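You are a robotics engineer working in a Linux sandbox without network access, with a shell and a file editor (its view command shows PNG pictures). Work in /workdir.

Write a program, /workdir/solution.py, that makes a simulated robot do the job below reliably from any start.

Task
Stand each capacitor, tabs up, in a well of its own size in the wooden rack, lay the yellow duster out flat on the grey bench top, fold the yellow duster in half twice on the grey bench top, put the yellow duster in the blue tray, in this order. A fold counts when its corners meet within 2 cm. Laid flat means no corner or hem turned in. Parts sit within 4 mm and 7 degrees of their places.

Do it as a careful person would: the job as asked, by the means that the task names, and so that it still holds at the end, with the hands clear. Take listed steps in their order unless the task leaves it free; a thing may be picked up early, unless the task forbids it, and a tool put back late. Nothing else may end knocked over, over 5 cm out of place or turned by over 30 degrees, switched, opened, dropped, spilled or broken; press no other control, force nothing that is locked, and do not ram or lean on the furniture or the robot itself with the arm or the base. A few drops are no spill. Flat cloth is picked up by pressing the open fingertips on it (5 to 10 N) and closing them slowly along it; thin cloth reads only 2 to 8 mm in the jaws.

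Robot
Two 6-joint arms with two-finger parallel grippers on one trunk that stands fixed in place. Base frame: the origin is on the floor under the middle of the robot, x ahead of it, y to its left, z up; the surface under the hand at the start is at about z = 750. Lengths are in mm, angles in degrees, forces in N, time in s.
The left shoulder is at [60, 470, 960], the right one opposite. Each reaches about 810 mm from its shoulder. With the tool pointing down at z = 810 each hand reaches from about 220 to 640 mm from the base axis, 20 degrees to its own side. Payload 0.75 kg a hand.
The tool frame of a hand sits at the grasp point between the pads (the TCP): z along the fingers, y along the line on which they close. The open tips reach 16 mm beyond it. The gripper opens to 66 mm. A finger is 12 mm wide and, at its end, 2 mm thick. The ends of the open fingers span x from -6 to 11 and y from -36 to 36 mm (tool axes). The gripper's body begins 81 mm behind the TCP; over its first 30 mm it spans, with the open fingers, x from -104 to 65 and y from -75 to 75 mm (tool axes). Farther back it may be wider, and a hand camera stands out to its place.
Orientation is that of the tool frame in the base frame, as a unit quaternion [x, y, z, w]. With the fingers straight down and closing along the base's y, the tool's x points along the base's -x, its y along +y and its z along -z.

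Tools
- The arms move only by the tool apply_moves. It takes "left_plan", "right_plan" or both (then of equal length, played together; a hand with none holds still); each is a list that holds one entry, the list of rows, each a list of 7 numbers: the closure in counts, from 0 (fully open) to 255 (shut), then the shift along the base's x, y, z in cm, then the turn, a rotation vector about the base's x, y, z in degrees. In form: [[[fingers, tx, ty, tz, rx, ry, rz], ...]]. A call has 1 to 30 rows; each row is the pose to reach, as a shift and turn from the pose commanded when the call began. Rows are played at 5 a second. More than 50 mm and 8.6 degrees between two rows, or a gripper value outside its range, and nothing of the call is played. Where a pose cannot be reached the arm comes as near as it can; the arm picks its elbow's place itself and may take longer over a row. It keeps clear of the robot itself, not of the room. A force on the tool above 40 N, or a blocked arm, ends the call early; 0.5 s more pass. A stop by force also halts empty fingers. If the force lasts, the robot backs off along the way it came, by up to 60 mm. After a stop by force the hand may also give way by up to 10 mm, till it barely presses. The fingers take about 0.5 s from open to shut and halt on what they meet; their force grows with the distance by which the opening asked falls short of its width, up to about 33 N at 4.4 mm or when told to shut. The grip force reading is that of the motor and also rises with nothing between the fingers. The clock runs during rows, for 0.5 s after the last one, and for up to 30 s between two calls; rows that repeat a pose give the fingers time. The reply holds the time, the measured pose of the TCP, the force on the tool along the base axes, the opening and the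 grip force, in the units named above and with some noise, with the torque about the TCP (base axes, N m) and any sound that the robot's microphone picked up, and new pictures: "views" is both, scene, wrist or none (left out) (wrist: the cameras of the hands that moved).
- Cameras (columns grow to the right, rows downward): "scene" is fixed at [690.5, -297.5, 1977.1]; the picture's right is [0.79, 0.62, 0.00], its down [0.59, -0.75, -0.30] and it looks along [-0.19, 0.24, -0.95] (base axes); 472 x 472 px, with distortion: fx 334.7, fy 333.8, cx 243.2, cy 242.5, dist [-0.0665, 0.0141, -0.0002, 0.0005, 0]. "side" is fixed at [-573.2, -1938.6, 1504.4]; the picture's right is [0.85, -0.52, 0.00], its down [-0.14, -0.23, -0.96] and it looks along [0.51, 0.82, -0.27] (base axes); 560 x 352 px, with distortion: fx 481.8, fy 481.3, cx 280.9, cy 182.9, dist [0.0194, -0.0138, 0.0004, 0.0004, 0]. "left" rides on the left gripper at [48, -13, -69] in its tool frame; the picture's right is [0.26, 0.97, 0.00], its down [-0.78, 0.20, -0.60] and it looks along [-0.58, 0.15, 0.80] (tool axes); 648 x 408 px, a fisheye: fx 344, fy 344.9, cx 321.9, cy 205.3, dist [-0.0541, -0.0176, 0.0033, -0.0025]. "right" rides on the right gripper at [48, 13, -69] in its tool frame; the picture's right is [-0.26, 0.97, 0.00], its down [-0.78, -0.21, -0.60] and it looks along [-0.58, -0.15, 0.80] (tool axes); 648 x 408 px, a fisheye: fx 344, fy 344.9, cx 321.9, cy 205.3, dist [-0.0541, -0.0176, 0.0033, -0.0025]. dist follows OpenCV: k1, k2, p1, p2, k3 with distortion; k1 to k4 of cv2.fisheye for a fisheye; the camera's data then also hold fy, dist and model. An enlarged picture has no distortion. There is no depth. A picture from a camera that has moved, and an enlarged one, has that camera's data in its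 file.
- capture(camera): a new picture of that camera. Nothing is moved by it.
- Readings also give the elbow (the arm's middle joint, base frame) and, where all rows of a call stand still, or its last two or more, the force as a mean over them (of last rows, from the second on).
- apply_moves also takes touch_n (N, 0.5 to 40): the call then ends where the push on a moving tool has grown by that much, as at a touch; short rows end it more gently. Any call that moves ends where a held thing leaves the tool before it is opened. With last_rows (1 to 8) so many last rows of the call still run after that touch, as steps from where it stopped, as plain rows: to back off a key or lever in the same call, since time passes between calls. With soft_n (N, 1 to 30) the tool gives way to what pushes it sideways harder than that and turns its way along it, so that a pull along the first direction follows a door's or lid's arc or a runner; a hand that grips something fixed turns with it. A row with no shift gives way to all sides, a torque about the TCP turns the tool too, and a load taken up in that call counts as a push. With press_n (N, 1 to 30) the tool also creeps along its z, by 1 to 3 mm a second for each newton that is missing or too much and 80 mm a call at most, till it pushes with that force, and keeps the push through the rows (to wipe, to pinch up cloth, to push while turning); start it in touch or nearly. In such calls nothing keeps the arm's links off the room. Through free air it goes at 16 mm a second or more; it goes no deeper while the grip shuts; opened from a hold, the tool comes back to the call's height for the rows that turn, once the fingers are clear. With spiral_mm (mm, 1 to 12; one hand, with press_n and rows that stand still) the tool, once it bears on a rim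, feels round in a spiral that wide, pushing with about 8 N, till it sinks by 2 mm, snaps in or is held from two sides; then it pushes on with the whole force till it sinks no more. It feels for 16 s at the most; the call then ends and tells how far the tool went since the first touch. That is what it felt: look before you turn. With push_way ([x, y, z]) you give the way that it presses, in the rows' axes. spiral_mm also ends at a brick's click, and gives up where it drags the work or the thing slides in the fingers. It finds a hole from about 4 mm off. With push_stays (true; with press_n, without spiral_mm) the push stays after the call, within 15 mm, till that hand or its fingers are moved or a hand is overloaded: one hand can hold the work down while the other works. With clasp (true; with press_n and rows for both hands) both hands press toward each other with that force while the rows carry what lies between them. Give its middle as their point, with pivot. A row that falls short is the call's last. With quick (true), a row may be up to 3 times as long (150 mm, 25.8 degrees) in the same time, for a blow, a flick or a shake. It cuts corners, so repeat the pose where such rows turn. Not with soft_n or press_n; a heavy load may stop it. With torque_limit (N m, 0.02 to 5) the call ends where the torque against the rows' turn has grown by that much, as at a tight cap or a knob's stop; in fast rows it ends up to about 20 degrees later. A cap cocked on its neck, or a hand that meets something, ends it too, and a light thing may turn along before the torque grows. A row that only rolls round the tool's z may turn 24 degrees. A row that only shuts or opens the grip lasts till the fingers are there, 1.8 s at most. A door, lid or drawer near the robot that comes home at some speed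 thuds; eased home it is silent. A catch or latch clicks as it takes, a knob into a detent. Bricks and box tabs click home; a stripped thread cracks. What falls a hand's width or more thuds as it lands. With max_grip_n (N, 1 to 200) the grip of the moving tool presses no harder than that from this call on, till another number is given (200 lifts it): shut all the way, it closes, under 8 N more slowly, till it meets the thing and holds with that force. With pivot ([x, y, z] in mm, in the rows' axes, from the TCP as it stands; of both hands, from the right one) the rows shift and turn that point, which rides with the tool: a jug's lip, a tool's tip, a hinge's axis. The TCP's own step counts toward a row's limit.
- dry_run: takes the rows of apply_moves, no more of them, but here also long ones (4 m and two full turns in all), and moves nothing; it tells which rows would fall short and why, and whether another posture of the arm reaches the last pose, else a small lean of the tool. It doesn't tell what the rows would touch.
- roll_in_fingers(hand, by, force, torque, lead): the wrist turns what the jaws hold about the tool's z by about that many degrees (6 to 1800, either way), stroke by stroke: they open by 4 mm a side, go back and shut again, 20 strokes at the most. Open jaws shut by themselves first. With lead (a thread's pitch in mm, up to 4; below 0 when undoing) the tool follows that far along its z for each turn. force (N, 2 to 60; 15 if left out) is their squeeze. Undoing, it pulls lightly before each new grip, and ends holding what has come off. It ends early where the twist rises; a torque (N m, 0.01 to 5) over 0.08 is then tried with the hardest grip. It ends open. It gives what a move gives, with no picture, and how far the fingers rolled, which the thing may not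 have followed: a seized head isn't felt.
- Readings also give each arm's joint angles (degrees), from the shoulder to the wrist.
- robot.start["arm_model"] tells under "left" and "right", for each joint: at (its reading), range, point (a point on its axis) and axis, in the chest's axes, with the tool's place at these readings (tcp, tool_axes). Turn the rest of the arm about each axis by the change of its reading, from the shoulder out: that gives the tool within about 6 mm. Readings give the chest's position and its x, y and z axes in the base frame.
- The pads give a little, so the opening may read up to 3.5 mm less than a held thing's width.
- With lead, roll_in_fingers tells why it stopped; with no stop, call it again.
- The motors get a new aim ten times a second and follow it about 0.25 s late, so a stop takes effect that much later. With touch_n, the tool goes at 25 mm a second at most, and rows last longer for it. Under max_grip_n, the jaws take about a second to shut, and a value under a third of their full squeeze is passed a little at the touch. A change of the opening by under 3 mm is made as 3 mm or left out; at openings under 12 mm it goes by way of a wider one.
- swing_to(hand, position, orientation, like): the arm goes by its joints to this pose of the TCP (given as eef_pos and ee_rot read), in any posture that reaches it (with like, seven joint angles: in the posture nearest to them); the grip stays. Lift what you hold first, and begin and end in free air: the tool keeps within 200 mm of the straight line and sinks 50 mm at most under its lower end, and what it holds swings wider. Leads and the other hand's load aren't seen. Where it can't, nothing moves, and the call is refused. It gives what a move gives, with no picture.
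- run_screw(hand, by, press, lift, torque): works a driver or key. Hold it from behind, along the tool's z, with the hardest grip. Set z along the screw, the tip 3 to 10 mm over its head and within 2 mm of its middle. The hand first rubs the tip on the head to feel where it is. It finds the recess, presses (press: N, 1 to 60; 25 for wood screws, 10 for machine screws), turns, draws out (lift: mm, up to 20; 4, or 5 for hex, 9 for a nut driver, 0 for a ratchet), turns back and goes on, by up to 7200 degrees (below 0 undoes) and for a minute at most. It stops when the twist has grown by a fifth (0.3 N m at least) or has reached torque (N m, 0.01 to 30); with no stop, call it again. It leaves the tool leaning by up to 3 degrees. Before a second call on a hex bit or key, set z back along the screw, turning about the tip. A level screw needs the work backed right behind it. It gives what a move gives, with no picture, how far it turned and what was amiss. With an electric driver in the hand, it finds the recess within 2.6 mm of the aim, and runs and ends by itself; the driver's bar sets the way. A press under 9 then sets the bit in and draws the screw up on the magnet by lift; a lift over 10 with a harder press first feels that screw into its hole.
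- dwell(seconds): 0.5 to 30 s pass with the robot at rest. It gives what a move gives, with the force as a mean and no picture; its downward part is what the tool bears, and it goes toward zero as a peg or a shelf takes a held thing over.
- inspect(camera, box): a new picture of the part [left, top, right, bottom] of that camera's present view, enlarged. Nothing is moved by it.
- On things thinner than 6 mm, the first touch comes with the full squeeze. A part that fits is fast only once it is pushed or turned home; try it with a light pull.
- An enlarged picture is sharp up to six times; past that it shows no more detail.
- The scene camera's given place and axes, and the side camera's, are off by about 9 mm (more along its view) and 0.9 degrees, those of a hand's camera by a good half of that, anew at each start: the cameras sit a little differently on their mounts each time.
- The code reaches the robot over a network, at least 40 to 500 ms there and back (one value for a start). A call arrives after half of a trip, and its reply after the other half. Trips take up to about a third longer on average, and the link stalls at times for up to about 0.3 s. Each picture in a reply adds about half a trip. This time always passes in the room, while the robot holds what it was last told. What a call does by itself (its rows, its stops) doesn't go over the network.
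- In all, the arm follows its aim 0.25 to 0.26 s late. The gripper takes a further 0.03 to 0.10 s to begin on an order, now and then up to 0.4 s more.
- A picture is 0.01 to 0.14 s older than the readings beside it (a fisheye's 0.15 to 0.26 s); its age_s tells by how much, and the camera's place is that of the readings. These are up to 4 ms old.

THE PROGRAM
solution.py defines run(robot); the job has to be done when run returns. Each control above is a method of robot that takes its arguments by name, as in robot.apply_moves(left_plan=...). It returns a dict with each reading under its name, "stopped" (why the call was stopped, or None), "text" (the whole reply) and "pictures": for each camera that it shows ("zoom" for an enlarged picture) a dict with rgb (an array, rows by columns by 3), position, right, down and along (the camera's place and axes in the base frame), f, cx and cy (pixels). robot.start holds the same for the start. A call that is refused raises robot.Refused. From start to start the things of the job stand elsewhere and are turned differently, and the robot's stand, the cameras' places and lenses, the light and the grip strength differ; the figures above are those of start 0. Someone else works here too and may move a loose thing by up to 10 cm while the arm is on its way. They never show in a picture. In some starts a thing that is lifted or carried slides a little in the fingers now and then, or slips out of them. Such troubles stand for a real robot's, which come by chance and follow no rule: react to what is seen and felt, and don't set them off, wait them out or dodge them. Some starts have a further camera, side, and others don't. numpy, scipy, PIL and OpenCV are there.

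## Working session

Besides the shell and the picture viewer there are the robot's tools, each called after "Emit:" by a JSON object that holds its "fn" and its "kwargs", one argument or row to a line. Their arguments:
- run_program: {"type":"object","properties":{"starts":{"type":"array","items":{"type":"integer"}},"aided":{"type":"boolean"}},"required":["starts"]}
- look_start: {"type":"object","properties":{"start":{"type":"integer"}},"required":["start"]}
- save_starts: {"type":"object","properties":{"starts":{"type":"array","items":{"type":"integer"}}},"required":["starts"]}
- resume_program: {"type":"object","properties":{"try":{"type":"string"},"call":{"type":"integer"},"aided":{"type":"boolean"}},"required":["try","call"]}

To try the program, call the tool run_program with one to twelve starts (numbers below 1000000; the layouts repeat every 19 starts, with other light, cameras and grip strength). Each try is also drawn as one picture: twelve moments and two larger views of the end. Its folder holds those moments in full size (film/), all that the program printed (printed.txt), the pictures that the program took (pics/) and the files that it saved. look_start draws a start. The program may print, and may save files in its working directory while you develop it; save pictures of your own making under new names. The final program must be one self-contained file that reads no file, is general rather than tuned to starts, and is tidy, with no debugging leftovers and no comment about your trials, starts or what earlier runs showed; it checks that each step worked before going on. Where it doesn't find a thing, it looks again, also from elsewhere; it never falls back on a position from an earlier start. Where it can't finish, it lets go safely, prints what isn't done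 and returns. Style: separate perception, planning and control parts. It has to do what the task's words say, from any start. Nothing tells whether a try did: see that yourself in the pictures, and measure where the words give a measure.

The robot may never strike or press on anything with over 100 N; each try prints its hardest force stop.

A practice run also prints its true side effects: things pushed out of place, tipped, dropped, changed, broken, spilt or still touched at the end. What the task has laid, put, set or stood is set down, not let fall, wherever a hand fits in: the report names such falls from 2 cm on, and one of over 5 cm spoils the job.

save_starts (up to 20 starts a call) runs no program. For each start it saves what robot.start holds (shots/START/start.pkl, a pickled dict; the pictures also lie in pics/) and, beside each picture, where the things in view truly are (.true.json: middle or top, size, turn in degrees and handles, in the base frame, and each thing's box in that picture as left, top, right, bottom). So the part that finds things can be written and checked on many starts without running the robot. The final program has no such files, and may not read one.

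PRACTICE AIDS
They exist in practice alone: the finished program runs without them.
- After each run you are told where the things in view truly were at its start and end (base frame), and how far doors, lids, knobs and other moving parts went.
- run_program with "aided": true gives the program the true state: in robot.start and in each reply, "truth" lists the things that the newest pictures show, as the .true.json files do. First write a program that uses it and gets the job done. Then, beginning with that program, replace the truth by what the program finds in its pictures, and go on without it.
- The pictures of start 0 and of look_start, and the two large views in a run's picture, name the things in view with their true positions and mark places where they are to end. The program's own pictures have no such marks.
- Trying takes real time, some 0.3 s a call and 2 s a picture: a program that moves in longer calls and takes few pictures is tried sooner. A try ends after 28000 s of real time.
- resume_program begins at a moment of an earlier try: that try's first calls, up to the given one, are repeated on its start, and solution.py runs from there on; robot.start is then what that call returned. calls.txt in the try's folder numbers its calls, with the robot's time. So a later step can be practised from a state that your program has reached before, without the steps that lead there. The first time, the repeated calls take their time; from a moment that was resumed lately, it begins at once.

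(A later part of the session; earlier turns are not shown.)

```bash
cd /workdir; cat src/a_head.py src/b_geometry.py src/h_control.py
```

```text
"""Rack the capacitors, lay the duster out flat, fold it twice and put it in the tray.

Parts of this file: geometry, perception, calibration, planning, control, and the job itself.
Lengths are in mm. Angles are in radians unless a name or a comment says degrees. Poses are 4 x 4 matrices.
"""
import copy
import itertools
from dataclasses import dataclass, field

import cv2
import numpy as np
from scipy.ndimage import map_coordinates
from scipy.optimize import least_squares
from scipy.spatial.transform import Rotation

BENCH_Z = 750.0
BENCH_SIZE = np.array([680.0, 1040.0])
WALL_GAP = 15.0                              # between the bench's left edge and the wall
RACK_SIZE = np.array([230.0, 130.0, 28.0])
RACK_TOP_Z = BENCH_Z + RACK_SIZE[2]
LABEL_SIZE, LABEL_Y = (26.0, 9.0), -55.6     # the coloured mark before each pair of wells
WELL_DEPTH = 20.0
WELL_PLAY = 0.3                              # a well's radius less that of its capacitor
TRAY_SIZE = np.array([280.0, 230.0, 30.0])
TRAY_FLOOR_Z = BENCH_Z + 4.0
CARD_SIZE = np.array([193.0, 420.0, 265.0])  # the instruction card, which stands like a tent
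CARD_RIDGE = 135.0                           # behind its front foot
DUSTER_SIZE = np.array([380.0, 280.0])
CHECK, STRIPE = 47.0, 8.0                    # the duster's pattern: each check has a stripe along two of its sides
CLOTH_Z = BENCH_Z + 1.5
TAB_HEIGHT = 9.0
TIP_REACH = 16.0                             # of the fingertips beyond the TCP
FULL_OPENING = 66.0
PAD = np.array([2.0, 0.0, 8.0])              # where the fingers bear on a rigid thing, in the tool frame
TIP = np.array([2.0, 0.0, TIP_REACH])        # between the fingers' ends, in the tool frame
UP = np.array([0.0, 0.0, 1.0])


@dataclass(frozen=True)
class Kind:
    """A size of capacitor, and the place of its two wells along the rack."""
    name: str
    radius: float
    height: float
    lid: float                               # radius of the dark disc that bears the tabs
    well_x: float


KINDS = (Kind('blue', 12.5, 55.0, 10.2, -87.5), Kind('white', 15.0, 62.0, 12.7, -33.5),
         Kind('silver', 17.5, 70.0, 15.2, 24.5), Kind('black', 20.0, 76.7, 20.0, 86.5))
WELLS = tuple((kind, np.array([kind.well_x, y, 0.0])) for kind in KINDS for y in (35.5, -22.5))


class Trouble(Exception):
    """A step could not be done."""


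# ======================================================================================================
# Geometry
# ======================================================================================================

def unit(vector):
    vector = np.asarray(vector, float)
    return vector / (np.linalg.norm(vector, axis=-1, keepdims=True) + 1e-12)


def turn(rotation_vector):
    return cv2.Rodrigues(np.asarray(rotation_vector, float))[0]


def turn_vector(matrix):
    return Rotation.from_matrix(matrix).as_rotvec()


def nearest_turn(matrix):
    u, _, vt = np.linalg.svd(np.asarray(matrix, float))
    return u @ vt


def make_pose(position=(0, 0, 0), axes=np.eye(3)):
    pose = np.eye(4)
    pose[:3, :3], pose[:3, 3] = axes, position
    return pose


def small_pose(change):
    """The pose of a shift (mm) and a rotation vector (degrees)."""
    return make_pose(change[:3], turn(np.radians(change[3:6])))


def pose_change(pose):
    return np.r_[pose[:3, 3], np.degrees(turn_vector(pose[:3, :3]))]


def level_pose(x, y, z, yaw):
    return make_pose((x, y, z), turn((0, 0, yaw)))


def yaw_of(pose):
    return np.arctan2(pose[1, 0], pose[0, 0])


def inverse(pose):
    return make_pose(-pose[:3, :3].T @ pose[:3, 3], pose[:3, :3].T)


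def carry(pose, points):
    return np.asarray(points, float) @ pose[:3, :3].T + pose[:3, 3]


def shifted(pose, shift):
    return make_pose(pose[:3, 3] + shift, pose[:3, :3])


def lifted(pose, height):
    return shifted(pose, height * UP)


def blend(first, second, share):
    swing = turn_vector(second[:3, :3] @ first[:3, :3].T)
    return make_pose(first[:3, 3] + share * (second[:3, 3] - first[:3, 3]), turn(share * swing) @ first[:3, :3])


def tool_axes(yaw=0.0, lean=0.0, roll=0.0):
    """Fingers down with the camera facing `yaw`, the tips swung forward by `lean` and to the left by `roll` (degrees)."""
    yaw, lean, roll = np.radians([yaw, lean, roll])
    return turn((0, 0, yaw)) @ turn((0, -lean, 0)) @ turn((roll, 0, 0)) @ np.diag([-1.0, 1.0, -1.0])


def heading(angle):
    return np.stack([np.cos(angle), np.sin(angle), np.zeros_like(angle)], -1)


def bearing(vector):
    return np.arctan2(vector[1], vector[0])


def wrapped(angle, period=2 * np.pi):
    return (angle + period / 2) % period - period / 2


def at_height(points, z):
    points = np.asarray(points, float)
    return np.concatenate([points[..., :2], np.broadcast_to(z, points.shape[:-1])[..., None]], -1)


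def flat_distance(first, second):
    return np.linalg.norm(np.asarray(first)[..., :2] - np.asarray(second)[..., :2], axis=-1)


def box_corners(size):
    """The four corners of a rectangle about the origin, anticlockwise."""
    return np.array([[1, 1, 0], [-1, 1, 0], [-1, -1, 0], [1, -1, 0]]) * np.r_[size[:2], 0] / 2


def outside(gaps):
    """Signed distance from a solid, given the distances past each of its perpendicular faces."""
    return np.linalg.norm(np.maximum(gaps, 0), axis=-1) + np.minimum(gaps.max(-1), 0)


class View:
    """A picture and the camera that took it; `pose` has the picture's right, down and along as its axes."""

    def __init__(self, picture):
        self.rgb = np.asarray(picture['rgb'], np.float32)
        axes = nearest_turn(np.array([picture['right'], picture['down'], picture['along']]).T)
        self.pose = make_pose(picture['position'], axes)
        self.focal = np.array([picture['f'], picture.get('fy', picture['f'])])
        self.centre = np.array([picture['cx'], picture['cy']])
        self.model = picture.get('model')
        self.dist = np.asarray(picture.get('dist', ()), float)
        self.size = np.array(self.rgb.shape[1::-1])

    @property
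    def position(self):
        return self.pose[:3, 3]

    def placed(self, pose):
        view = copy.copy(self)
        view.pose = pose
        return view

    def _distort(self, local):
        k = self.dist
        if self.model == 'fisheye':
            radius = np.hypot(local[..., 0], local[..., 1]) + 1e-9
            angle = np.arctan2(radius, local[..., 2])
            a2 = np.minimum(angle, 1.25) ** 2
            return local[..., :2] * (angle * (1 + a2 * (k[0] + a2 * (k[1] + a2 * (k[2] + a2 * k[3])))) / radius)[..., None]
        flat = local[..., :2] / np.maximum(local[..., 2:], 1e-3)
        if self.model is None:
            return flat
        x, y = flat[..., 0], flat[..., 1]
        r2 = np.minimum(x * x + y * y, 2.0)
        gain = 1 + r2 * (k[0] + r2 * (k[1] + r2 * k[4]))
        return np.stack([x * gain + 2 * k[2] * x * y + k[3] * (r2 + 2 * x * x),
                         y * gain + k[2] * (r2 + 2 * y * y) + 2 * k[3] * x * y], -1)

    def project(self, points):
        local = (np.asarray(points, float) - self.position) @ self.pose[:3, :3]
        return self._distort(local) * self.focal + self.centre

    def rays(self, pixels):
        wanted = (np.asarray(pixels, float) - self.centre) / self.focal
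        guess = wanted.copy()
        for _ in range(12):
            if self.model == 'fisheye':
                angle = np.linalg.norm(guess, axis=-1, keepdims=True) + 1e-9
                local = np.concatenate([guess / angle * np.sin(angle), np.cos(angle)], -1)
            else:
                local = at_height(guess, 1.0)
            guess = guess + wanted - self._distort(local)
        return unit(local) @ self.pose[:3, :3].T

    def on_level(self, pixels, z):
        rays = self.rays(pixels)
        return self.position + rays * ((z - self.position[2]) / np.minimum(rays[..., 2], -1e-3))[..., None]

    def shows(self, points, margin=2):
        pixels = self.project(points)
        return np.all((pixels >= margin) & (pixels <= self.size - 1 - margin), -1)

    def sample(self, points, image=None):
        """The image's values at a two-dimensional array of points; zero outside of the picture."""
        pixels = np.clip(self.project(points), -9, 9999).astype(np.float32)
        image = self.rgb if image is None else np.asarray(image, np.float32)
        return cv2.remap(image, pixels[..., 0], pixels[..., 1], cv2.INTER_LINEAR)

    def covered_by(self, points):
        """Mask of the picture's part within the outline of these points."""
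        mask = np.zeros(self.rgb.shape[:2], np.uint8)
        pixels = np.clip(self.project(points), -5000, 5000).reshape(-1, 2)
        cv2.fillConvexPoly(mask, cv2.convexHull(np.round(pixels).astype(np.int32)), 1)
        return mask > 0

    def box_round(self, points, least=40):
        """A square part of the picture that holds these points, as far as it can."""
        pixels = np.clip(self.project(points).reshape(-1, 2), 0, self.size)
        half = np.clip(np.ptp(pixels, axis=0).max() / 2, least, self.size.min() / 2 - 1)
        middle = np.clip((pixels.min(0) + pixels.max(0)) / 2, half, self.size - half)
        return [int(value) for value in np.r_[middle - half, middle + half]]


class Grid:
    """A level raster of points; columns run along its own x and rows along its own y."""

    def __init__(self, pose, size, step):
        self.pose, self.step = pose, step
        self.half = np.round(np.asarray(size[:2], float) / 2 / step)
        x, y = np.meshgrid(*(np.arange(-half, half + 1) * step for half in self.half))
        self.local = np.stack([x, y, np.zeros_like(x)], -1)
        self.points = carry(pose, self.local)

    def point(self, cells):
        return carry(self.pose, at_height((np.asarray(cells, float) - self.half) * self.step, 0.0))

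    def cell(self, points):
        return carry(inverse(self.pose), points)[..., :2] / self.step + self.half


class Chain:
    """The six moving joints of an arm, as the robot describes them."""
    JOINTS = [0, 1, 3, 4, 5, 6]

    def __init__(self, model, chest):
        self.zero = np.radians(np.array(model['at'])[self.JOINTS])
        self.limits = np.radians(np.array(model['range'])[self.JOINTS])
        self.points = np.array(model['point'])[self.JOINTS] + chest
        self.axes = unit(np.array(model['axis'])[self.JOINTS])
        self.tool = make_pose(np.array(model['tcp']) + chest, nearest_turn(np.array(model['tool_axes']).T))
        self.shoulder = self.points[1]

    def forward(self, joints):
        """The tool's pose, the Jacobian and a point on each joint's axis."""
        pose, axes, points = np.eye(4), np.empty((6, 3)), np.empty((6, 3))
        for i in range(6):
            axes[i], points[i] = pose[:3, :3] @ self.axes[i], carry(pose, self.points[i])
            swing = turn(self.axes[i] * (joints[i] - self.zero[i]))
            pose = pose @ make_pose(self.points[i] - swing @ self.points[i], swing)
        pose = pose @ self.tool
        return pose, np.vstack([np.cross(axes, pose[:3, 3] - points).T, axes.T]), points

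    def pose(self, joints):
        return self.forward(joints)[0]

    def weight_torques(self, joints):
        """Roughly what each joint bears of the arm's own weight (N m)."""
        _, jacobian, points = self.forward(joints)
        links = ((1, 1.3, (points[1] + points[2]) / 2), (2, 1.2, (points[2] + points[4]) / 2),
                 (3, 0.6, points[4]), (4, 1.0, points[5]))
        torques = np.zeros(6)
        for last, mass, middle in links:
            moments = np.cross((middle - points[:last + 1]) / 1000, -9.81 * mass * UP)
            torques[:last + 1] += np.sum(moments * jacobian[3:, :last + 1].T, 1)
        return torques

    def backward(self, pose, seed):
        """The joints near `seed` that give this pose, or None."""
        joints = np.array(seed, float)
        for _ in range(40):
            reached, jacobian, _ = self.forward(joints)
            miss = np.r_[pose[:3, 3] - reached[:3, 3], 200 * turn_vector(pose[:3, :3] @ reached[:3, :3].T)]
            if np.abs(miss).max() < 0.02:
                return joints
            jacobian[3:] *= 200
            step = np.linalg.solve(jacobian.T @ jacobian + 4 * np.eye(6), jacobian.T @ miss)
            joints += step * min(1.0, 0.4 / np.abs(step).max())
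        return None

    def direct(self, pose):
        """The joints for this pose with the elbow up and the wrist bent down, or None; limits aren't checked."""
        wrist = carry(pose @ inverse(self.tool), self.points[4])
        upper, fore = self.points[2] - self.shoulder, self.points[4] - self.points[2]
        lengths = np.linalg.norm(upper), np.linalg.norm(fore), np.linalg.norm(wrist - self.shoulder)
        if not 60 < lengths[2] < lengths[0] + lengths[1] - 1:
            return None

        def slopes(a, b, reach):
            rise = np.arcsin(reach[2] / np.linalg.norm(reach))
            c = np.linalg.norm(reach)
            return rise + np.arccos((a * a + c * c - b * b) / (2 * a * c)), np.arccos((a * a + b * b - c * c) / (2 * a * b))

        was, now = self.points[4] - self.shoulder, wrist - self.shoulder
        (raised_was, bend_was), (raised, bend) = slopes(*lengths[:2], was), slopes(*lengths[:2], now)
        joints = self.zero.copy()
        joints[:3] += [wrapped(bearing(now) - bearing(was)) * self.axes[0, 2], raised_was - raised, bend_was - bend]
        joints[3:] = 0.0
        straight, jacobian, _ = self.forward(joints)
        roll, pitch, spin = jacobian[3:, 3:].T
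        frame = np.array([roll, pitch, np.cross(roll, pitch)]).T
        wanted = nearest_turn(frame.T @ pose[:3, :3] @ straight[:3, :3].T @ frame)
        bent = np.arccos(np.clip(wanted[0, 0], -1, 1))
        joints[3:] = (np.arctan2(wanted[1, 0], -wanted[2, 0]), bent,
                      np.arctan2(wanted[0, 1], wanted[0, 2]) * np.sign(roll @ spin))
        return self.backward(pose, joints)

    def margin(self, joints):
        """How far the nearest joint is from its limit."""
        return min(np.min(joints - self.limits[:, 0]), np.min(self.limits[:, 1] - joints))



# ======================================================================================================
# Control
# ======================================================================================================

ROW_TIME, MOST_ROWS = 0.2, 30
ROW_SHIFT, ROW_TURN = 48.0, np.radians(8.3)
STIFFNESS = np.array([43.0, 265.0, 227.0, 10.0, 37.0, 10.4])  # of the joints, in N m per radian


class Friction:
    """Learns how far from its aim each joint comes to rest: it sags under its load and drags against its motion."""

    def __init__(self):
        # For each joint, in degrees: offset, sag per N m, drag, drag per N m.
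        self.terms = np.array([[0, 0, 0.12, 0], [0, 0.11, 0.2, 0.075], [0, 0.05, 0.15, 0.06]] + [[0, 0, 0.25, 0]] * 3)
        self.spread = np.tile(np.diag(np.array([0.15, 0.04, 0.1, 0.02]) ** 2), (6, 1, 1))

    @staticmethod
    def _factors(torques, ways):
        return np.stack([np.ones(6), torques, -ways, -ways * np.abs(torques)], 1)

    def lag(self, torques, ways):
        return np.radians(np.sum(self._factors(torques, ways) * self.terms, 1))

    def learn(self, torques, ways, lag, travel):
        """Takes in the lag of those joints that came to rest after moving."""
        misses = np.degrees(lag - self.lag(torques, ways))
        for i, factors in enumerate(self._factors(torques, ways)):
            if abs(ways[i]) > 0.9 and abs(misses[i]) < 1.5:
                self.spread[i] += np.diag([1.0, 0, 0.3, 0]) * (0.02 + 0.002 * min(np.degrees(travel), 30)) ** 2
                gain = self.spread[i] @ factors / (factors @ self.spread[i] @ factors + 0.06 ** 2)
                self.terms[i] += gain * misses[i]
                self.terms[i, 2:] = np.maximum(self.terms[i, 2:], 0.0)
                self.spread[i] -= np.outer(gain, factors @ self.spread[i])

    def expect_new_load(self):
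        self.spread[:, 0, 0] += np.array([0, 0.3, 0.2, 0.1, 0.2, 0]) ** 2


class Arm:
    """What is known of one arm: its readings, the pose that it was last told, and its grip."""

    def __init__(self, side, start):
        self.side = side
        self.model, self.friction = ArmModel(side, start), Friction()
        self.frame = View(start['pictures'][side])
        self.bench_colour = bench_colour(self.frame)
        self.command = None
        self.closure = 0.0
        self.read(start)

    def read(self, reply):
        joints = np.radians(np.array(reply[self.side + '_joint angles'])[Chain.JOINTS])
        pose, jacobian, _ = self.model.chain.forward(joints)
        miss, shifts = reply[self.side + '_eef_pos'] - pose[:3, 3], jacobian[:3]
        self.joints = joints + shifts.T @ np.linalg.solve(shifts @ shifts.T + 150 ** 2 * np.eye(3), miss)
        self.opening = reply[self.side + '_gripper_width']
        self.grip_force = reply[self.side + '_gripper_force']

    @property
    def pose(self):
        return self.model.tool(self.joints)

    @property
    def position(self):
        return self.pose[:3, 3]

    def joints_along(self, poses):
        track, joints = [], self.joints
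        for pose in poses:
            joints = self.model.joints_for(pose, joints)
            if joints is None or self.model.chain.margin(joints) < np.radians(1):
                raise Trouble(f'the {self.side} arm does not reach {np.round(pose[:3, 3])}')
            track.append(joints)
        return np.array(track)

    def aims_along(self, track):
        """Joint aims that make up for sag and drag, and the way in which each joint moves last."""
        aims, ways, former = [], np.zeros(6), self.joints
        for joints in track:
            step = joints - former
            ways = np.where(np.abs(step) > np.radians(0.015), np.sign(step), ways)
            former = np.where(np.abs(step) > np.radians(0.015), joints, former)
            aims.append(joints - self.friction.lag(self.model.chain.weight_torques(joints), ways))
        return aims, ways

    def resting_aim(self, joints):
        """The aim under which the joints stay where they are without creeping."""
        return joints - self.friction.lag(self.model.chain.weight_torques(joints), np.zeros(6))

    def pressing_aim(self, joints, force):
        """The aim under which the fingertips, held up at these joints, press down with this force."""
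        pose, jacobian, _ = self.model.chain.forward(joints)
        torques = -force * (jacobian[:3].T + np.cross(jacobian[3:].T, pose[:3, :3] @ TIP)) @ UP / 1000
        lag = self.friction.lag(self.model.chain.weight_torques(joints), np.clip(torques / 0.3, -1, 1))
        return joints + torques / STIFFNESS - lag

    def row(self, command, closure):
        swing = turn_vector(command[:3, :3] @ self.command[:3, :3].T)
        return [float(value) for value in np.r_[closure, (command[:3, 3] - self.command[:3, 3]) / 10, np.degrees(swing)]]


def closure_for(opening):
    return float(np.clip(255 * (1 - opening / FULL_OPENING), 0, 255))


def separation(first, second):
    """Distance and angle between two poses."""
    return np.linalg.norm(first[:3, 3] - second[:3, 3]), np.linalg.norm(turn_vector(first[:3, :3] @ second[:3, :3].T))


def timed_rows(routes, speed, spin):
    """The poses, row by row, along routes of equally many poses, played together with a gentle start and end."""
    legs = np.array([[separation(a, b) for a, b in zip(route, route[1:])] for route in routes]).max(0)
    ends = np.r_[0, np.cumsum(np.maximum(legs[:, 0] / speed, np.degrees(legs[:, 1]) / spin) + 1e-6)]
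    count = int(np.ceil(ends[-1] / ROW_TIME + (0.9 if ends[-1] > 0.05 else 0)))
    paces = np.minimum(1.0, np.minimum(np.arange(1, count + 1), np.arange(count, 0, -1)) / 2)
    marks = np.interp(np.cumsum(paces) / paces.sum() * ends[-1], ends, np.arange(len(ends)))
    spots = [(min(int(mark), len(legs) - 1), mark - min(int(mark), len(legs) - 1)) for mark in marks]
    return [[blend(route[leg], route[leg + 1], share) for leg, share in spots] for route in routes]


def within_row_limits(starts, commands):
    """The rows of commands for several arms, with more put in wherever a step would be too long."""
    rows, former = [], starts
    for row in zip(*commands):
        steps = np.array([separation(a, b) for a, b in zip(former, row)]) / (ROW_SHIFT, ROW_TURN)
        parts = int(steps.max()) + 1
        rows += [[blend(a, b, (i + 1) / parts) for a, b in zip(former, row)] for i in range(parts)]
        former = row
    return rows


class Rig:
    """The robot's two arms and its cameras. Poses are true ones, as far as the arms' models know."""

    def __init__(self, robot):
        self.robot = robot
        self.left, self.right = self.arms = tuple(Arm(side, robot.start) for side in ('left', 'right'))
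        scene = View(robot.start['pictures']['scene'])
        self.scene_pose, self.scene_given, self.scene_colour = scene.pose, scene.pose, bench_colour(scene)
        self.scene_frame = scene

    def _call(self, control, **arguments):
        reply = getattr(self.robot, control)(**arguments)
        if 'left_joint angles' in reply:
            for arm in self.arms:
                arm.read(reply)
        return reply

    def _swing(self, arm, joints):
        command = arm.model.chain.pose(arm.resting_aim(joints))
        reply = self._call('swing_to', hand=arm.side, position=command[:3, 3].tolist(),
                           orientation=Rotation.from_matrix(command[:3, :3]).as_quat().tolist(),
                           like=np.insert(np.degrees(joints), 2, 0.0).tolist())
        arm.command = None if reply['stopped'] else command

    def know_command(self, arm):
        """Rows count from the pose last told, which a stop or a press changes; a swing on the spot sets it anew."""
        for _ in range(3):
            if arm.command is None:
                self._swing(arm, arm.joints)
        if arm.command is None:
            raise Trouble(f'the {arm.side} arm is held up')

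    def _play(self, arms, rows, closures=None, **options):
        """Plays rows of commands; gives the last reply."""
        calls = -(-len(rows) // MOST_ROWS)
        for part in np.array_split(np.arange(len(rows)), calls):
            plans = {arm.side + '_plan': [[arm.row(rows[k][i], arm.closure if closures is None else closures[k][i])
                                           for k in part]] for i, arm in enumerate(arms)}
            reply = self._call('apply_moves', **plans, **options)
            for i, arm in enumerate(arms):
                arm.command = None if reply['stopped'] else rows[part[-1]][i]
            if reply['stopped']:
                break
        return reply

    def move(self, routes, speed=160.0, spin=36.0, free=True):
        """Takes each arm through its list of poses; with `free` nothing is to hold the hands back."""
        arms = list(routes)
        for arm in arms:
            self.know_command(arm)
        timed = timed_rows([[arm.pose] + list(routes[arm]) for arm in arms], speed, spin)
        tracks = [arm.joints_along(poses) for arm, poses in zip(arms, timed)]
        plans = [arm.aims_along(track) for arm, track in zip(arms, tracks)]
        commands = [[arm.model.chain.pose(aim) for aim in aims + [aims[-1], arm.resting_aim(track[-1])]]
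                    for arm, track, (aims, _) in zip(arms, tracks, plans)]
        before = [arm.joints for arm in arms]
        reply = self._play(arms, within_row_limits([arm.command for arm in arms], commands))
        if reply['stopped']:
            raise Trouble(reply['stopped'])
        for arm, track, (aims, ways), was in zip(arms, tracks, plans, before):
            if np.abs(arm.joints - track[-1]).max() > np.radians(1.4 if free else 4.0):
                arm.command = None                # the robot has changed the order, to keep clear of itself
            elif free:
                moved = np.abs(arm.joints - was) > np.radians(0.08)
                arm.friction.learn(arm.model.chain.weight_torques(arm.joints), ways * moved,
                                   arm.joints - aims[-1], np.abs(track[-1] - was).max())

    def go(self, arm, *poses, **manner):
        self.move({arm: poses}, **manner)

    def settle(self, arm, pose, tolerance=0.5, tries=4):
        """Corrects the hand's pose till it is within `tolerance` mm."""
        for _ in range(tries):
            distance, angle = separation(arm.pose, pose)
            if distance + 60 * angle < tolerance:
                return
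            self.go(arm, pose, speed=60)

    def press(self, routes, forces, openings=None):
        """Takes the fingertips through these poses, one to a row, pressing down with this force, or with a force each.

        `openings` holds the grips' opening for each row.
        """
        arms = list(routes)
        for arm in arms:
            self.know_command(arm)
        commands = [[arm.model.chain.pose(arm.pressing_aim(joints, force)) for joints in arm.joints_along(routes[arm])]
                    for arm, force in zip(arms, np.broadcast_to(forces, len(arms)))]
        rows = within_row_limits([arm.command for arm in arms], commands)
        closures = [[arm.closure for arm in arms]] * len(rows)
        if openings is not None:
            closures[-len(openings):] = [[closure_for(opening)] * len(arms) for opening in openings]
        for arm, closure in zip(arms, closures[-1]):
            arm.closure = closure
        return self._play(arms, rows, closures)

    def grip(self, openings, rows=1, **options):
        """Sets the openings of the hands, which stand still, over so many rows."""
        arms = list(openings)
        for arm in arms:
            self.know_command(arm)
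        closures = np.linspace([arm.closure for arm in arms], [closure_for(openings[arm]) for arm in arms], rows + 1)[1:]
        for arm, closure in zip(arms, closures[-1]):
            arm.closure = closure
        self._play(arms, [[arm.command for arm in arms]] * rows, closures, **options)

    def look(self, arm, points=None):
        """A picture from a hand's camera, enlarged round `points` if they are given."""
        if points is None:
            view = View(self._call('capture', camera=arm.side)['pictures'][arm.side])
            arm.bench_colour = bench_colour(view, arm.bench_colour)
            arm.joints = arm.model.joints_behind(view, arm.joints)
            pose = arm.pose @ arm.model.seat
        else:
            box = arm.frame.placed(arm.pose @ arm.model.seat).box_round(points)
            view = View(self._call('inspect', camera=arm.side, box=box)['pictures']['zoom'])
            arm.bench_colour = bench_colour(view, arm.bench_colour)
            pose = arm.pose @ arm.model.seat @ inverse(arm.model.chain.pose(arm.joints) @ arm.model.mount) @ view.pose
        view.rgb *= GREY / arm.bench_colour
        return view.placed(pose)

    def overview(self, points=None):
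        """A picture from the scene camera, enlarged round `points` if they are given."""
        if points is None:
            view = View(self._call('capture', camera='scene')['pictures']['scene'])
        else:
            box = self.scene_frame.placed(self.scene_pose).box_round(points)
            view = View(self._call('inspect', camera='scene', box=box)['pictures']['zoom'])
        self.scene_colour = bench_colour(view, self.scene_colour)
        view.rgb *= GREY / self.scene_colour
        return view.placed(self.scene_pose @ inverse(self.scene_given) @ view.pose)
```

```bash
cd /workdir; cat src/e_duster.py src/g_planning.py src/j_survey.py
```

```text
# ======================================================================================================
# Perception: the duster
# ======================================================================================================

def cloth_colour(rgb):
    return ramp(-blueness(rgb), 0.12, 0.4)


def stripe_colour(rgb):
    return ramp(-shares(rgb)[0], -0.8, -0.6)


@dataclass(eq=False)
class Corner:
    """A corner of the duster's outline; `sides` lead away from it, and `likeness` tells if the pattern suits a true one."""
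    point: np.ndarray
    sides: np.ndarray
    likeness: float

    @property
    def inward(self):
        return unit(self.sides.sum(0))

    @property
    def true(self):
        return self.likeness > 0.6


class Footprint:
    """The duster as it lies on a level, from pictures and their masks; each picture fills in what those before it hide."""

    def __init__(self, pictures, grid):
        self.grid, self.seen = grid, np.zeros(grid.points.shape[:2], bool)
        self.rgb = np.full(grid.points.shape, GREY, np.float32)
        for view, hidden in pictures:
            new = (view.sample(grid.points, ~hidden) > 0.99) & ~self.seen
            self.rgb[new] = view.sample(grid.points, smooth(view.rgb, 0.5))[new]
            self.seen |= new
        cloth = cv2.morphologyEx((cloth_colour(self.rgb) > 0.5).astype(np.uint8), cv2.MORPH_OPEN, np.ones((3, 3)))
        contours = [each for each in cv2.findContours(cloth, cv2.RETR_EXTERNAL, cv2.CHAIN_APPROX_NONE)[0]
                    if cv2.contourArea(each) * grid.step ** 2 > 600 and self._yellow_within(each)]
        self.cloth = cv2.drawContours(np.zeros_like(cloth), contours, -1, 1, cv2.FILLED) > 0
        self.outlines = [grid.point(each[:, 0]) for each in contours]

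    def _yellow_within(self, contour):
        inside = cv2.drawContours(np.zeros(self.seen.shape, np.uint8), [contour], -1, 1, cv2.FILLED) > 0
        return np.mean(blueness(self.rgb[inside]) < -0.42) > 0.2

    @property
    def points(self):
        return self.grid.points[self.cloth]

    @property
    def area(self):
        return self.cloth.sum() * self.grid.step ** 2

    def value(self, image, points):
        return values_at(image, self.grid.cell(points), 0.0)

    def unseen_border(self):
        """Points of the outline at which the duster may go on out of sight."""
        points = np.vstack(self.outlines + [np.zeros((0, 3))])
        return points[self.value(cv2.erode(self.seen.astype(np.uint8), np.ones((5, 5)), borderValue=0), points) < 0.5]

    def _likeness(self, point, sides):
        u, v = np.meshgrid(np.arange(2.0, 64.0), np.arange(2.0, 64.0))
        points = point + u[..., None] * sides[0] + v[..., None] * sides[1]
        shown = self.value(self.cloth, points) > 0.99
        if shown.mean() < 0.6:
            return 0.0
        stripes = self.value(stripe_colour(self.rgb), points)[shown]
        patterns = [smooth(((u + a) % CHECK < STRIPE) | ((v + b) % CHECK < STRIPE), 2.0)[shown]
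                    for a, b in itertools.product((0, STRIPE), repeat=2)]
        return max(unit(stripes - stripes.mean()) @ unit(pattern - pattern.mean()) for pattern in patterns)

    def _corner_at(self, line, index):
        reach = np.linalg.norm(line - line[index], axis=1)
        arms = []
        for way in (-1, 1):
            run = (index + way * np.arange(min(len(line), int(60 / self.grid.step)))) % len(line)
            run = run[:np.argmax(np.r_[reach[run], np.inf] > 32)]
            points = line[run[reach[run] > 6]]
            if len(points) < 8:
                return None
            _, spread, axes = np.linalg.svd(points - points.mean(0), full_matrices=False)
            if spread[1] > 1.3 * np.sqrt(len(points)) or self.value(self.seen, points + 3 * unit(line[index] - line.mean(0))).mean() < 0.6:
                return None
            arms.append((points.mean(0), axes[0] * np.sign(axes[0] @ (points.mean(0) - line[index]))))
        (first, first_way), (second, second_way) = arms
        if abs(first_way @ second_way) > 0.45:
            return None
        sides = np.array([first_way, second_way])
        point = first + first_way * np.linalg.solve((sides * [[1], [-1]]).T[:2], (second - first)[:2])[0]
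        if np.linalg.norm(point - line[index]) > 9 or self.value(self.cloth, (point + 15 * sides.sum(0))[None])[0] < 0.5:
            return None
        return Corner(point, sides, self._likeness(point, sides))

    def corners(self):
        """The outline's square corners, the truest first."""
        found, span = [], int(20 / self.grid.step)
        for line in self.outlines:
            sharpness = np.sum(unit(np.roll(line, span, 0) - line) * unit(np.roll(line, -span, 0) - line), 1)
            for index in np.argsort(-sharpness):
                if sharpness[index] < -0.6:
                    break
                if sharpness[index] >= sharpness.take(np.arange(index - span // 2, index + span // 2), mode='wrap').max():
                    corner = self._corner_at(line, index)
                    if corner is not None and all(flat_distance(corner.point, other.point) > 10 for other in found):
                        found.append(corner)
        return sorted(found, key=lambda corner: -corner.likeness)


# ======================================================================================================
# Planning: what is in the way, and poses that keep clear of it
# ======================================================================================================

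STAND_FRONT, STAND_TOP_Z = 178.0, 832.0      # the robot's own stand


def box_surface(low, high, spacing):
    axes = [np.linspace(a, b, int((b - a) / spacing) + 2) for a, b in zip(low, high)]
    points = np.stack(np.meshgrid(*axes), -1).reshape(-1, 3)
    return points[np.any(np.isclose(points, low) | np.isclose(points, high), 1)]


def finger_points(opening):
    """Points on the two fingers, in the tool frame."""
    depth, across, face, side = (part.ravel() for part in np.meshgrid(
        [16, 8, 0, -10, -20, -32, -45, -60], np.linspace(-1, 1, 5), [0, 1], [-1, 1]))
    width, thickness = np.interp(depth, (-45, 16), (23, 7)), np.interp(depth, (-45, 16), (18, 3))
    return np.stack([2 + across * width, side * (opening / 2 + face * thickness), depth], 1)


HAND_BODY = np.vstack([box_surface(low, high, 18) for low, high in (
    ((-26, -76, -110), (26, 76, -64)), ((28, -34, -100), (68, 34, -55)),
    ((-116, -25, -140), (-60, 25, -84)), ((-42, -42, -225), (42, 42, -110)))])


def hand_points(opening):
    return np.vstack([finger_points(opening), HAND_BODY])


def distance_to_block(points, top, size):
    """From a block that stands on the bench; `top` is the pose of the middle of its upper face."""
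    local = carry(inverse(top), points)
    return outside(np.c_[np.abs(local[:, :2]) - size[:2] / 2, local[:, 2]])


@dataclass
class Room:
    """What is known of the things on the bench."""
    bench: np.ndarray = None
    card: np.ndarray = None
    tray: np.ndarray = None
    rack: np.ndarray = None
    capacitors: list = field(default_factory=list)

    @property
    def wall(self):
        return self.bench[1, 3] + BENCH_SIZE[1] / 2 + WALL_GAP

    def well_floor(self, well):
        return carry(self.rack, WELLS[well][1]) - WELL_DEPTH * UP

    def free_wells(self, kind):
        taken = [each.well for each in self.capacitors]
        return [well for well, (size, _) in enumerate(WELLS) if size == kind and well not in taken]

    def loose_capacitors(self):
        return [each for each in self.capacitors if each.well is None]

    def place_rack(self, pose):
        self.rack = pose
        for each in self.capacitors:
            if each.well is not None:
                each.pose = make_pose(self.well_floor(each.well))

    def open_bench(self, points):
        """Which points lie on the bench, but not under the rack or the card."""
        return (within(carry(inverse(self.bench), points), BENCH_SIZE, 5) & (self.furniture_gaps(points) > WALL_GAP - 5)
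                & ~within(carry(inverse(self.rack), points), RACK_SIZE, 5))

    def furniture_gaps(self, points):
        """Each point's distance from the wall, the robot's stand and the instruction card."""
        gaps = np.minimum(self.wall - points[:, 1], outside(np.c_[points[:, 0] - STAND_FRONT, points[:, 2] - STAND_TOP_Z]))
        if self.card is not None:
            local = carry(inverse(self.card), points)
            front = local @ unit((-CARD_SIZE[2], 0, CARD_RIDGE))
            gaps = np.minimum(gaps, outside(np.c_[front, np.abs(local[:, 1]) - CARD_SIZE[1] / 2]))
        return gaps

    def thing_gaps(self, points, spared=()):
        """Each point's distance from the rack, the tray and the capacitors, but for those `spared`."""
        gaps = [distance_to_block(points, getattr(self, name), size)
                for name, size in (('rack', RACK_SIZE), ('tray', TRAY_SIZE))
                if getattr(self, name) is not None and not any(name is other for other in spared)]
        gaps += [each.distances(points) for each in self.capacitors if not any(each is other for other in spared)]
        return np.min(gaps + [np.full(len(points), np.inf)], 0)

    def clearance(self, pose, opening=FULL_OPENING, spared=()):
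        """How near a hand comes to anything; the furniture's place is less sure, so it counts as nearer."""
        points = carry(pose, hand_points(opening))
        return min(self.furniture_gaps(points).min() - 8, self.thing_gaps(points, spared).min(),
                   carry(pose, HAND_BODY)[:, 2].min() - BENCH_Z)


def ease_of(model, pose):
    """How many degrees the arm is from a limit, from full stretch or from a straight wrist at this pose."""
    joints = model.joints_for(pose)
    if joints is None:
        return -1.0
    return float(np.degrees(min(model.chain.margin(joints), joints[2] - np.radians(12), joints[4] - np.radians(6))))


def viewing_pose(model, target, axes, distance, ahead=14.0):
    """The pose from which the hand's camera sees `target` so many degrees ahead of the fingers' direction."""
    way = np.array([-np.sin(np.radians(ahead)), 0.0, np.cos(np.radians(ahead))])
    return make_pose(target - axes @ (model.seat[:3, 3] * (1, 0, 1) + distance * way), axes)


# Yaw, lean, roll, the camera's distance, and how far ahead of the fingers the rack appears.
SURVEY_STAGES = (
    ('left', ((-25, -3, 0, 420, 42), (0, -5, 0, 420, 42), (30, -3, 0, 420, 42), (65, 10, 0, 390, 38))),
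    ('left', ((35, 25, 10, 290, 14), (30, 5, -22, 270, 14), (0, 3, 0, 270, 14), (-30, 5, 18, 270, 14), (-15, 28, 0, 290, 14),
              (5, 12, 0, 290, 30))),
    ('right', ((65, 25, 0, 470, 30), (85, 10, 0, 480, 42), (45, 22, 22, 480, 36), (70, 32, -20, 560, 34),
               (100, 22, 15, 600, 44), (60, 18, 25, 640, 48), (80, 38, 0, 600, 28), (78, 12, -12, 700, 52))))
SURVEY_FLOOR_Z = 895.0


def survey_poses(room, model, ways):
    """Varied poses from which a hand's camera sees the rack."""
    poses = []
    for yaw, lean, roll, distance, ahead in ways:
        for more in itertools.product((0, 40, 80, 120), (0, 10, 20), (0, 20)):
            pose = viewing_pose(model, room.rack[:3, 3], tool_axes(yaw + more[2], lean + more[1], roll), distance + more[0], ahead)
            pose = lifted(pose, max(0.0, SURVEY_FLOOR_Z - pose[2, 3]))
            if ease_of(model, pose) > 8 and room.clearance(pose) > 30:
                poses.append(pose)
                break
    return poses


def resting_pose(side):
    return make_pose((260, 500, 1040) if side == 'left' else (280, -440, 1020), tool_axes())


def arm_solids(model, joints):
    """Point sets whose hulls hold the arm."""
    _, _, (_, shoulder, elbow, _, wrist, _) = model.chain.forward(joints)
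    ball = 42 * unit(box_surface((-1, -1, -1), (1, 1, 1), 1.5))
    tool = model.tool(joints)
    return [np.vstack([shoulder + ball, elbow + ball]), np.vstack([elbow + ball, wrist + ball]),
            carry(tool, HAND_BODY), carry(tool, finger_points(FULL_OPENING))]


def hidden_by_fingers(view, tool, opening):
    """Mask of what the hand's own fingers, and the lens's rim, hide in its camera's picture."""
    pixels = np.stack(np.meshgrid(*map(np.arange, view.size)), -1)
    hidden = np.linalg.norm(pixels - view.centre, axis=-1) > (318 if view.model == 'fisheye' else np.inf)
    for side in (-1, 1):
        outline_of_finger = [(x, side * (opening / 2 + y), z) for z, xs, ys in ((17.5, (-5, 9), (-0.5, 4)), (-50, (-23, 27), (4, 34)))
                             for x in xs for y in ys]
        hidden |= view.covered_by(carry(tool, outline_of_finger))
    return hidden


GRIP_DEPTH = 14.0                            # of the pads, below a capacitor's lid
GRIP_ROOM, RELEASE_ROOM = 14.0, 8.0          # by how much the fingers open wider than a capacitor


def upright_hold(kind, lean):
    """The pose in the tool frame of an upright capacitor that is taken with this lean."""
    axes = tool_axes(0, lean)
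    return inverse(make_pose((kind.height - GRIP_DEPTH) * UP - axes @ PAD, axes))


def hand_for(held, foot, yaw):
    """The hand's pose that stands a held capacitor on `foot`."""
    return level_pose(*foot, np.radians(yaw)) @ inverse(held)


def best_yaw(room, model, capacitor, held, foot, room_to_open):
    """The merit and the yaw of the best way to come down on `foot` with this hold; the yaw is None if there is no way."""
    best, opening = (-np.inf, None), 2 * capacitor.kind.radius + room_to_open
    natural = np.degrees(bearing(foot - model.chain.shoulder)) / 2
    for yaw in sorted(np.arange(-120.0, 121.0, 10.0), key=lambda yaw: abs(yaw - natural)):
        pose, detour = hand_for(held, foot, yaw), 0.06 * abs(yaw - natural)
        if 9.0 - detour <= best[0]:
            break
        gap = min(room.clearance(lifted(pose, height), opening, (capacitor,)) for height in (0, 20, 45))
        if gap > 1.5:
            ease = min(ease_of(model, lifted(pose, height)) for height in (-5, 110))
            merit = min(gap, 9.0) - detour - 0.3 * max(0.0, 20 - ease)
            if ease > 4 and merit > best[0]:
                best = (merit, yaw)
    return best


def plan_transfer(room, model, capacitor, well):
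    """Merit, lean and yaw for taking a capacitor such that it can be stood in this well; None if there is no way."""
    plans = []
    for lean in (0.0, 10.0, 20.0, 28.0, 36.0):
        held = upright_hold(capacitor.kind, lean)
        first, yaw = best_yaw(room, model, capacitor, held, capacitor.foot, GRIP_ROOM)
        second, _ = best_yaw(room, model, capacitor, held, room.well_floor(well), RELEASE_ROOM)
        if np.isfinite(first + second):
            plans.append((first + second - 0.1 * lean, lean, yaw))
            if plans[-1][0] > 14:
                break
    return max(plans, default=None)


def next_transfer(room, model):
    """The capacitor to take next, its well, and the lean and yaw of the grip; those near the rack go first."""
    best = None
    for capacitor in sorted(room.loose_capacitors(), key=lambda each: flat_distance(each.foot, room.rack[:3, 3])):
        for well in room.free_wells(capacitor.kind):
            plan = plan_transfer(room, model, capacitor, well) if capacitor.upright else None
            if plan is not None:
                if best is None or plan[0] > best[0]:
                    best = (plan[0], capacitor, well, *plan[1:])
                break
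        if best is not None and best[0] > 11:
            break
    return None if best is None else best[1:]


def free_spots(room, capacitor, near):
    """Places on the bench where a capacitor can stand with room round it, the nearest first."""
    front = room.bench[0, 3] - BENCH_SIZE[0] / 2
    spots = at_height(np.array(list(itertools.product(np.arange(front + 45, 560, 20), np.arange(280, room.wall - 90, 20)))), BENCH_Z)
    spots = spots[np.minimum(room.thing_gaps(spots + 20 * UP, (capacitor,)), room.furniture_gaps(spots)) > capacitor.kind.radius + 25]
    return spots[np.argsort(flat_distance(spots, near))]


def scouting_poses(room, model, shift):
    """Poses from which the left hand's camera sees its half of the bench, and the rack from several sides."""
    poses, front = [], room.bench[0, 3] - BENCH_SIZE[0] / 2
    places = [((front + 25, room.wall - back), 0, -10) for back in (490, 330, 170)]
    places += [(room.rack[:2, 3] + offset, yaw, 0) for offset, yaw in (((-60, 90), -10), ((20, -10), 0), ((-70, -110), 15))]
    for place, yaw, lean in places:
        for back, more in ((0, 0), (40, 5), (80, 10), (120, 20), (170, 30)):
            x, y = np.asarray(place) + shift[:2] - (back, 0)
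            pose = make_pose((max(x, 250), min(y, room.wall - 130), 985.0), tool_axes(yaw, lean + more))
            if ease_of(model, pose) > 8 and room.clearance(pose) > 25:
                poses.append(pose)
                break
    return poses


def least_gap(room, start, end, points, spared):
    """How near these points of the tool frame come to anything on the straight way between two poses."""
    count = int(np.linalg.norm(end[:3, 3] - start[:3, 3]) / 15) + 5
    swept = np.vstack([carry(blend(start, end, share), points) for share in np.linspace(0, 1, count)])
    return min(room.thing_gaps(swept, spared).min(), room.furniture_gaps(swept).min() + 6)


def route_over(room, start, end, points, spared=(), floor=0.0):
    """Poses that lead up from `start`, across as low as is safe but not under `floor`, and down to `end`."""
    for height in max(min(start[2, 3], end[2, 3]), floor) + np.arange(0.0, 200.0, 12.0):
        first, second = (lifted(pose, max(0.0, height - pose[2, 3])) for pose in (start, end))
        if least_gap(room, first, second, points, spared) > 14:
            break
    return [first, second, end]


# ======================================================================================================
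# The job: looking round
# ======================================================================================================

def hidden_by_arms(rig, view):
    return np.any([view.covered_by(solid) for arm in rig.arms for solid in arm_solids(arm.model, arm.joints)], 0)


def hand_view(rig, arm):
    """A picture from a hand's camera and the mask of what its fingers hide."""
    view = rig.look(arm)
    return view, hidden_by_fingers(view, arm.pose, arm.opening)


def rack_points(rack, margin=15.0):
    return carry(rack, box_corners(RACK_SIZE + 2 * margin))


def find_furniture(rig, room):
    scene = rig.overview()
    room.bench = find_bench(scene)
    room.card = find_card(scene, room.bench)
    room.tray = find_tray(scene, level_pose(500, 0, BENCH_Z + TRAY_SIZE[2], 0), 400, 88)


def hidden_by_capacitors(room, view):
    return np.any([view.covered_by(each.hull(1.5)) for each in room.capacitors] + [np.zeros(view.rgb.shape[:2], bool)], 0)


def rack_from_above(rig, room):
    """Finds the rack with the scene camera; gives that camera's shot of it."""
    view = rig.overview()
    rough = search_rack(view, level_pose(520, 200, RACK_TOP_Z, -np.pi / 2), 320, 88, hidden_by_arms(rig, view))
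    view = rig.overview(rack_points(rough, 25))
    hidden = hidden_by_arms(rig, view)
    room.place_rack(search_rack(view, rough, 12, 4, hidden))
    hidden |= hidden_by_capacitors(room, view)
    level, free = (fit_rack(view, room.rack, level, hidden) for level in (True, False))
    if level is None or free is None or not free.sure:
        raise Trouble('the scene camera does not show the rack')
    room.place_rack(level.pose)
    return RackShot.of(None, None, inverse(rig.scene_pose) @ free.pose, free.information)


def photograph_rack(rig, room, arm, ways):
    """Takes one hand round the rack; gives its shots of the rack, and each whole picture with the joints behind it."""
    shots, pictures = [], []
    for pose in survey_poses(room, arm.model, ways):
        rig.go(arm, pose)
        view, hidden = hand_view(rig, arm)
        pictures.append((view, arm.joints))
        rough = aim_at_rack(view, room.rack, hidden)
        if np.linalg.norm(view.position - rough[:3, 3]) > 350:
            view = rig.look(arm, rack_points(rough))
        for _ in range(2):
            sighting = fit_rack(view, rough, level=False, hidden=hidden_by_fingers(view, arm.pose, arm.opening))
            if sighting is not None and sighting.support > 150 and sighting.share > 0.65:
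                shots.append(RackShot.of(arm.model, arm.joints, inverse(arm.pose @ arm.model.seat) @ sighting.pose, sighting.information))
                break
            rough = rough if sighting is None else sighting.pose
    return shots, pictures


def calibrate_on_rack(rig, room):
    """Calibrates both arms and the scene camera, in stages; gives the left hand's views."""
    rig.move({arm: [resting_pose(arm.side)] for arm in rig.arms})
    find_furniture(rig, room)
    shots, pictures, fingers = [rack_from_above(rig, room)], {arm: [] for arm in rig.arms}, {}
    for side, ways in SURVEY_STAGES:
        arm = getattr(rig, side)
        if arm is rig.right:
            rig.go(rig.left, lifted(rig.left.pose, max(0.0, 960 - rig.left.position[2])), resting_pose('left'))
        new_shots, new_pictures = photograph_rack(rig, room, arm, ways)
        if len(new_shots) < len(ways) / 2:
            raise Trouble(f'the {side} hand does not see the rack')
        shots, pictures[arm] = shots + new_shots, pictures[arm] + new_pictures
        views = [view.placed(arm.model.mount) for view, _ in pictures[arm]]
        fingers[arm.model] = (views[0], find_fingertips(views))
        rig.scene_pose, room.rack, trusted = calibrate(shots, fingers, rig.scene_given, room.rack)
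        if not trusted[0] or trusted.mean() < 0.75:
            raise Trouble('the cameras do not agree on the rack')
        if ways is SURVEY_STAGES[0][1]:
            find_furniture(rig, room)
    rig.go(rig.right, resting_pose('right'))
    rack = room.rack
    rack_from_above(rig, room)
    if separation(rack, room.rack)[0] > 3:
        raise Trouble('the rack has been moved')
    find_furniture(rig, room)
    model = rig.left.model
    return [view.placed(model.tool(joints) @ model.seat) for view, joints in pictures[rig.left]]


def survey(rig):
    """Finds the fixed things and calibrates the robot; gives the room and the left hand's views of it."""
    room = Room()
    for _ in range(3):
        try:
            return room, calibrate_on_rack(rig, room)
        except Trouble as trouble:
            print(f'Looking round again: {trouble}.')
    raise Trouble('the robot could not be calibrated on the rack')
```

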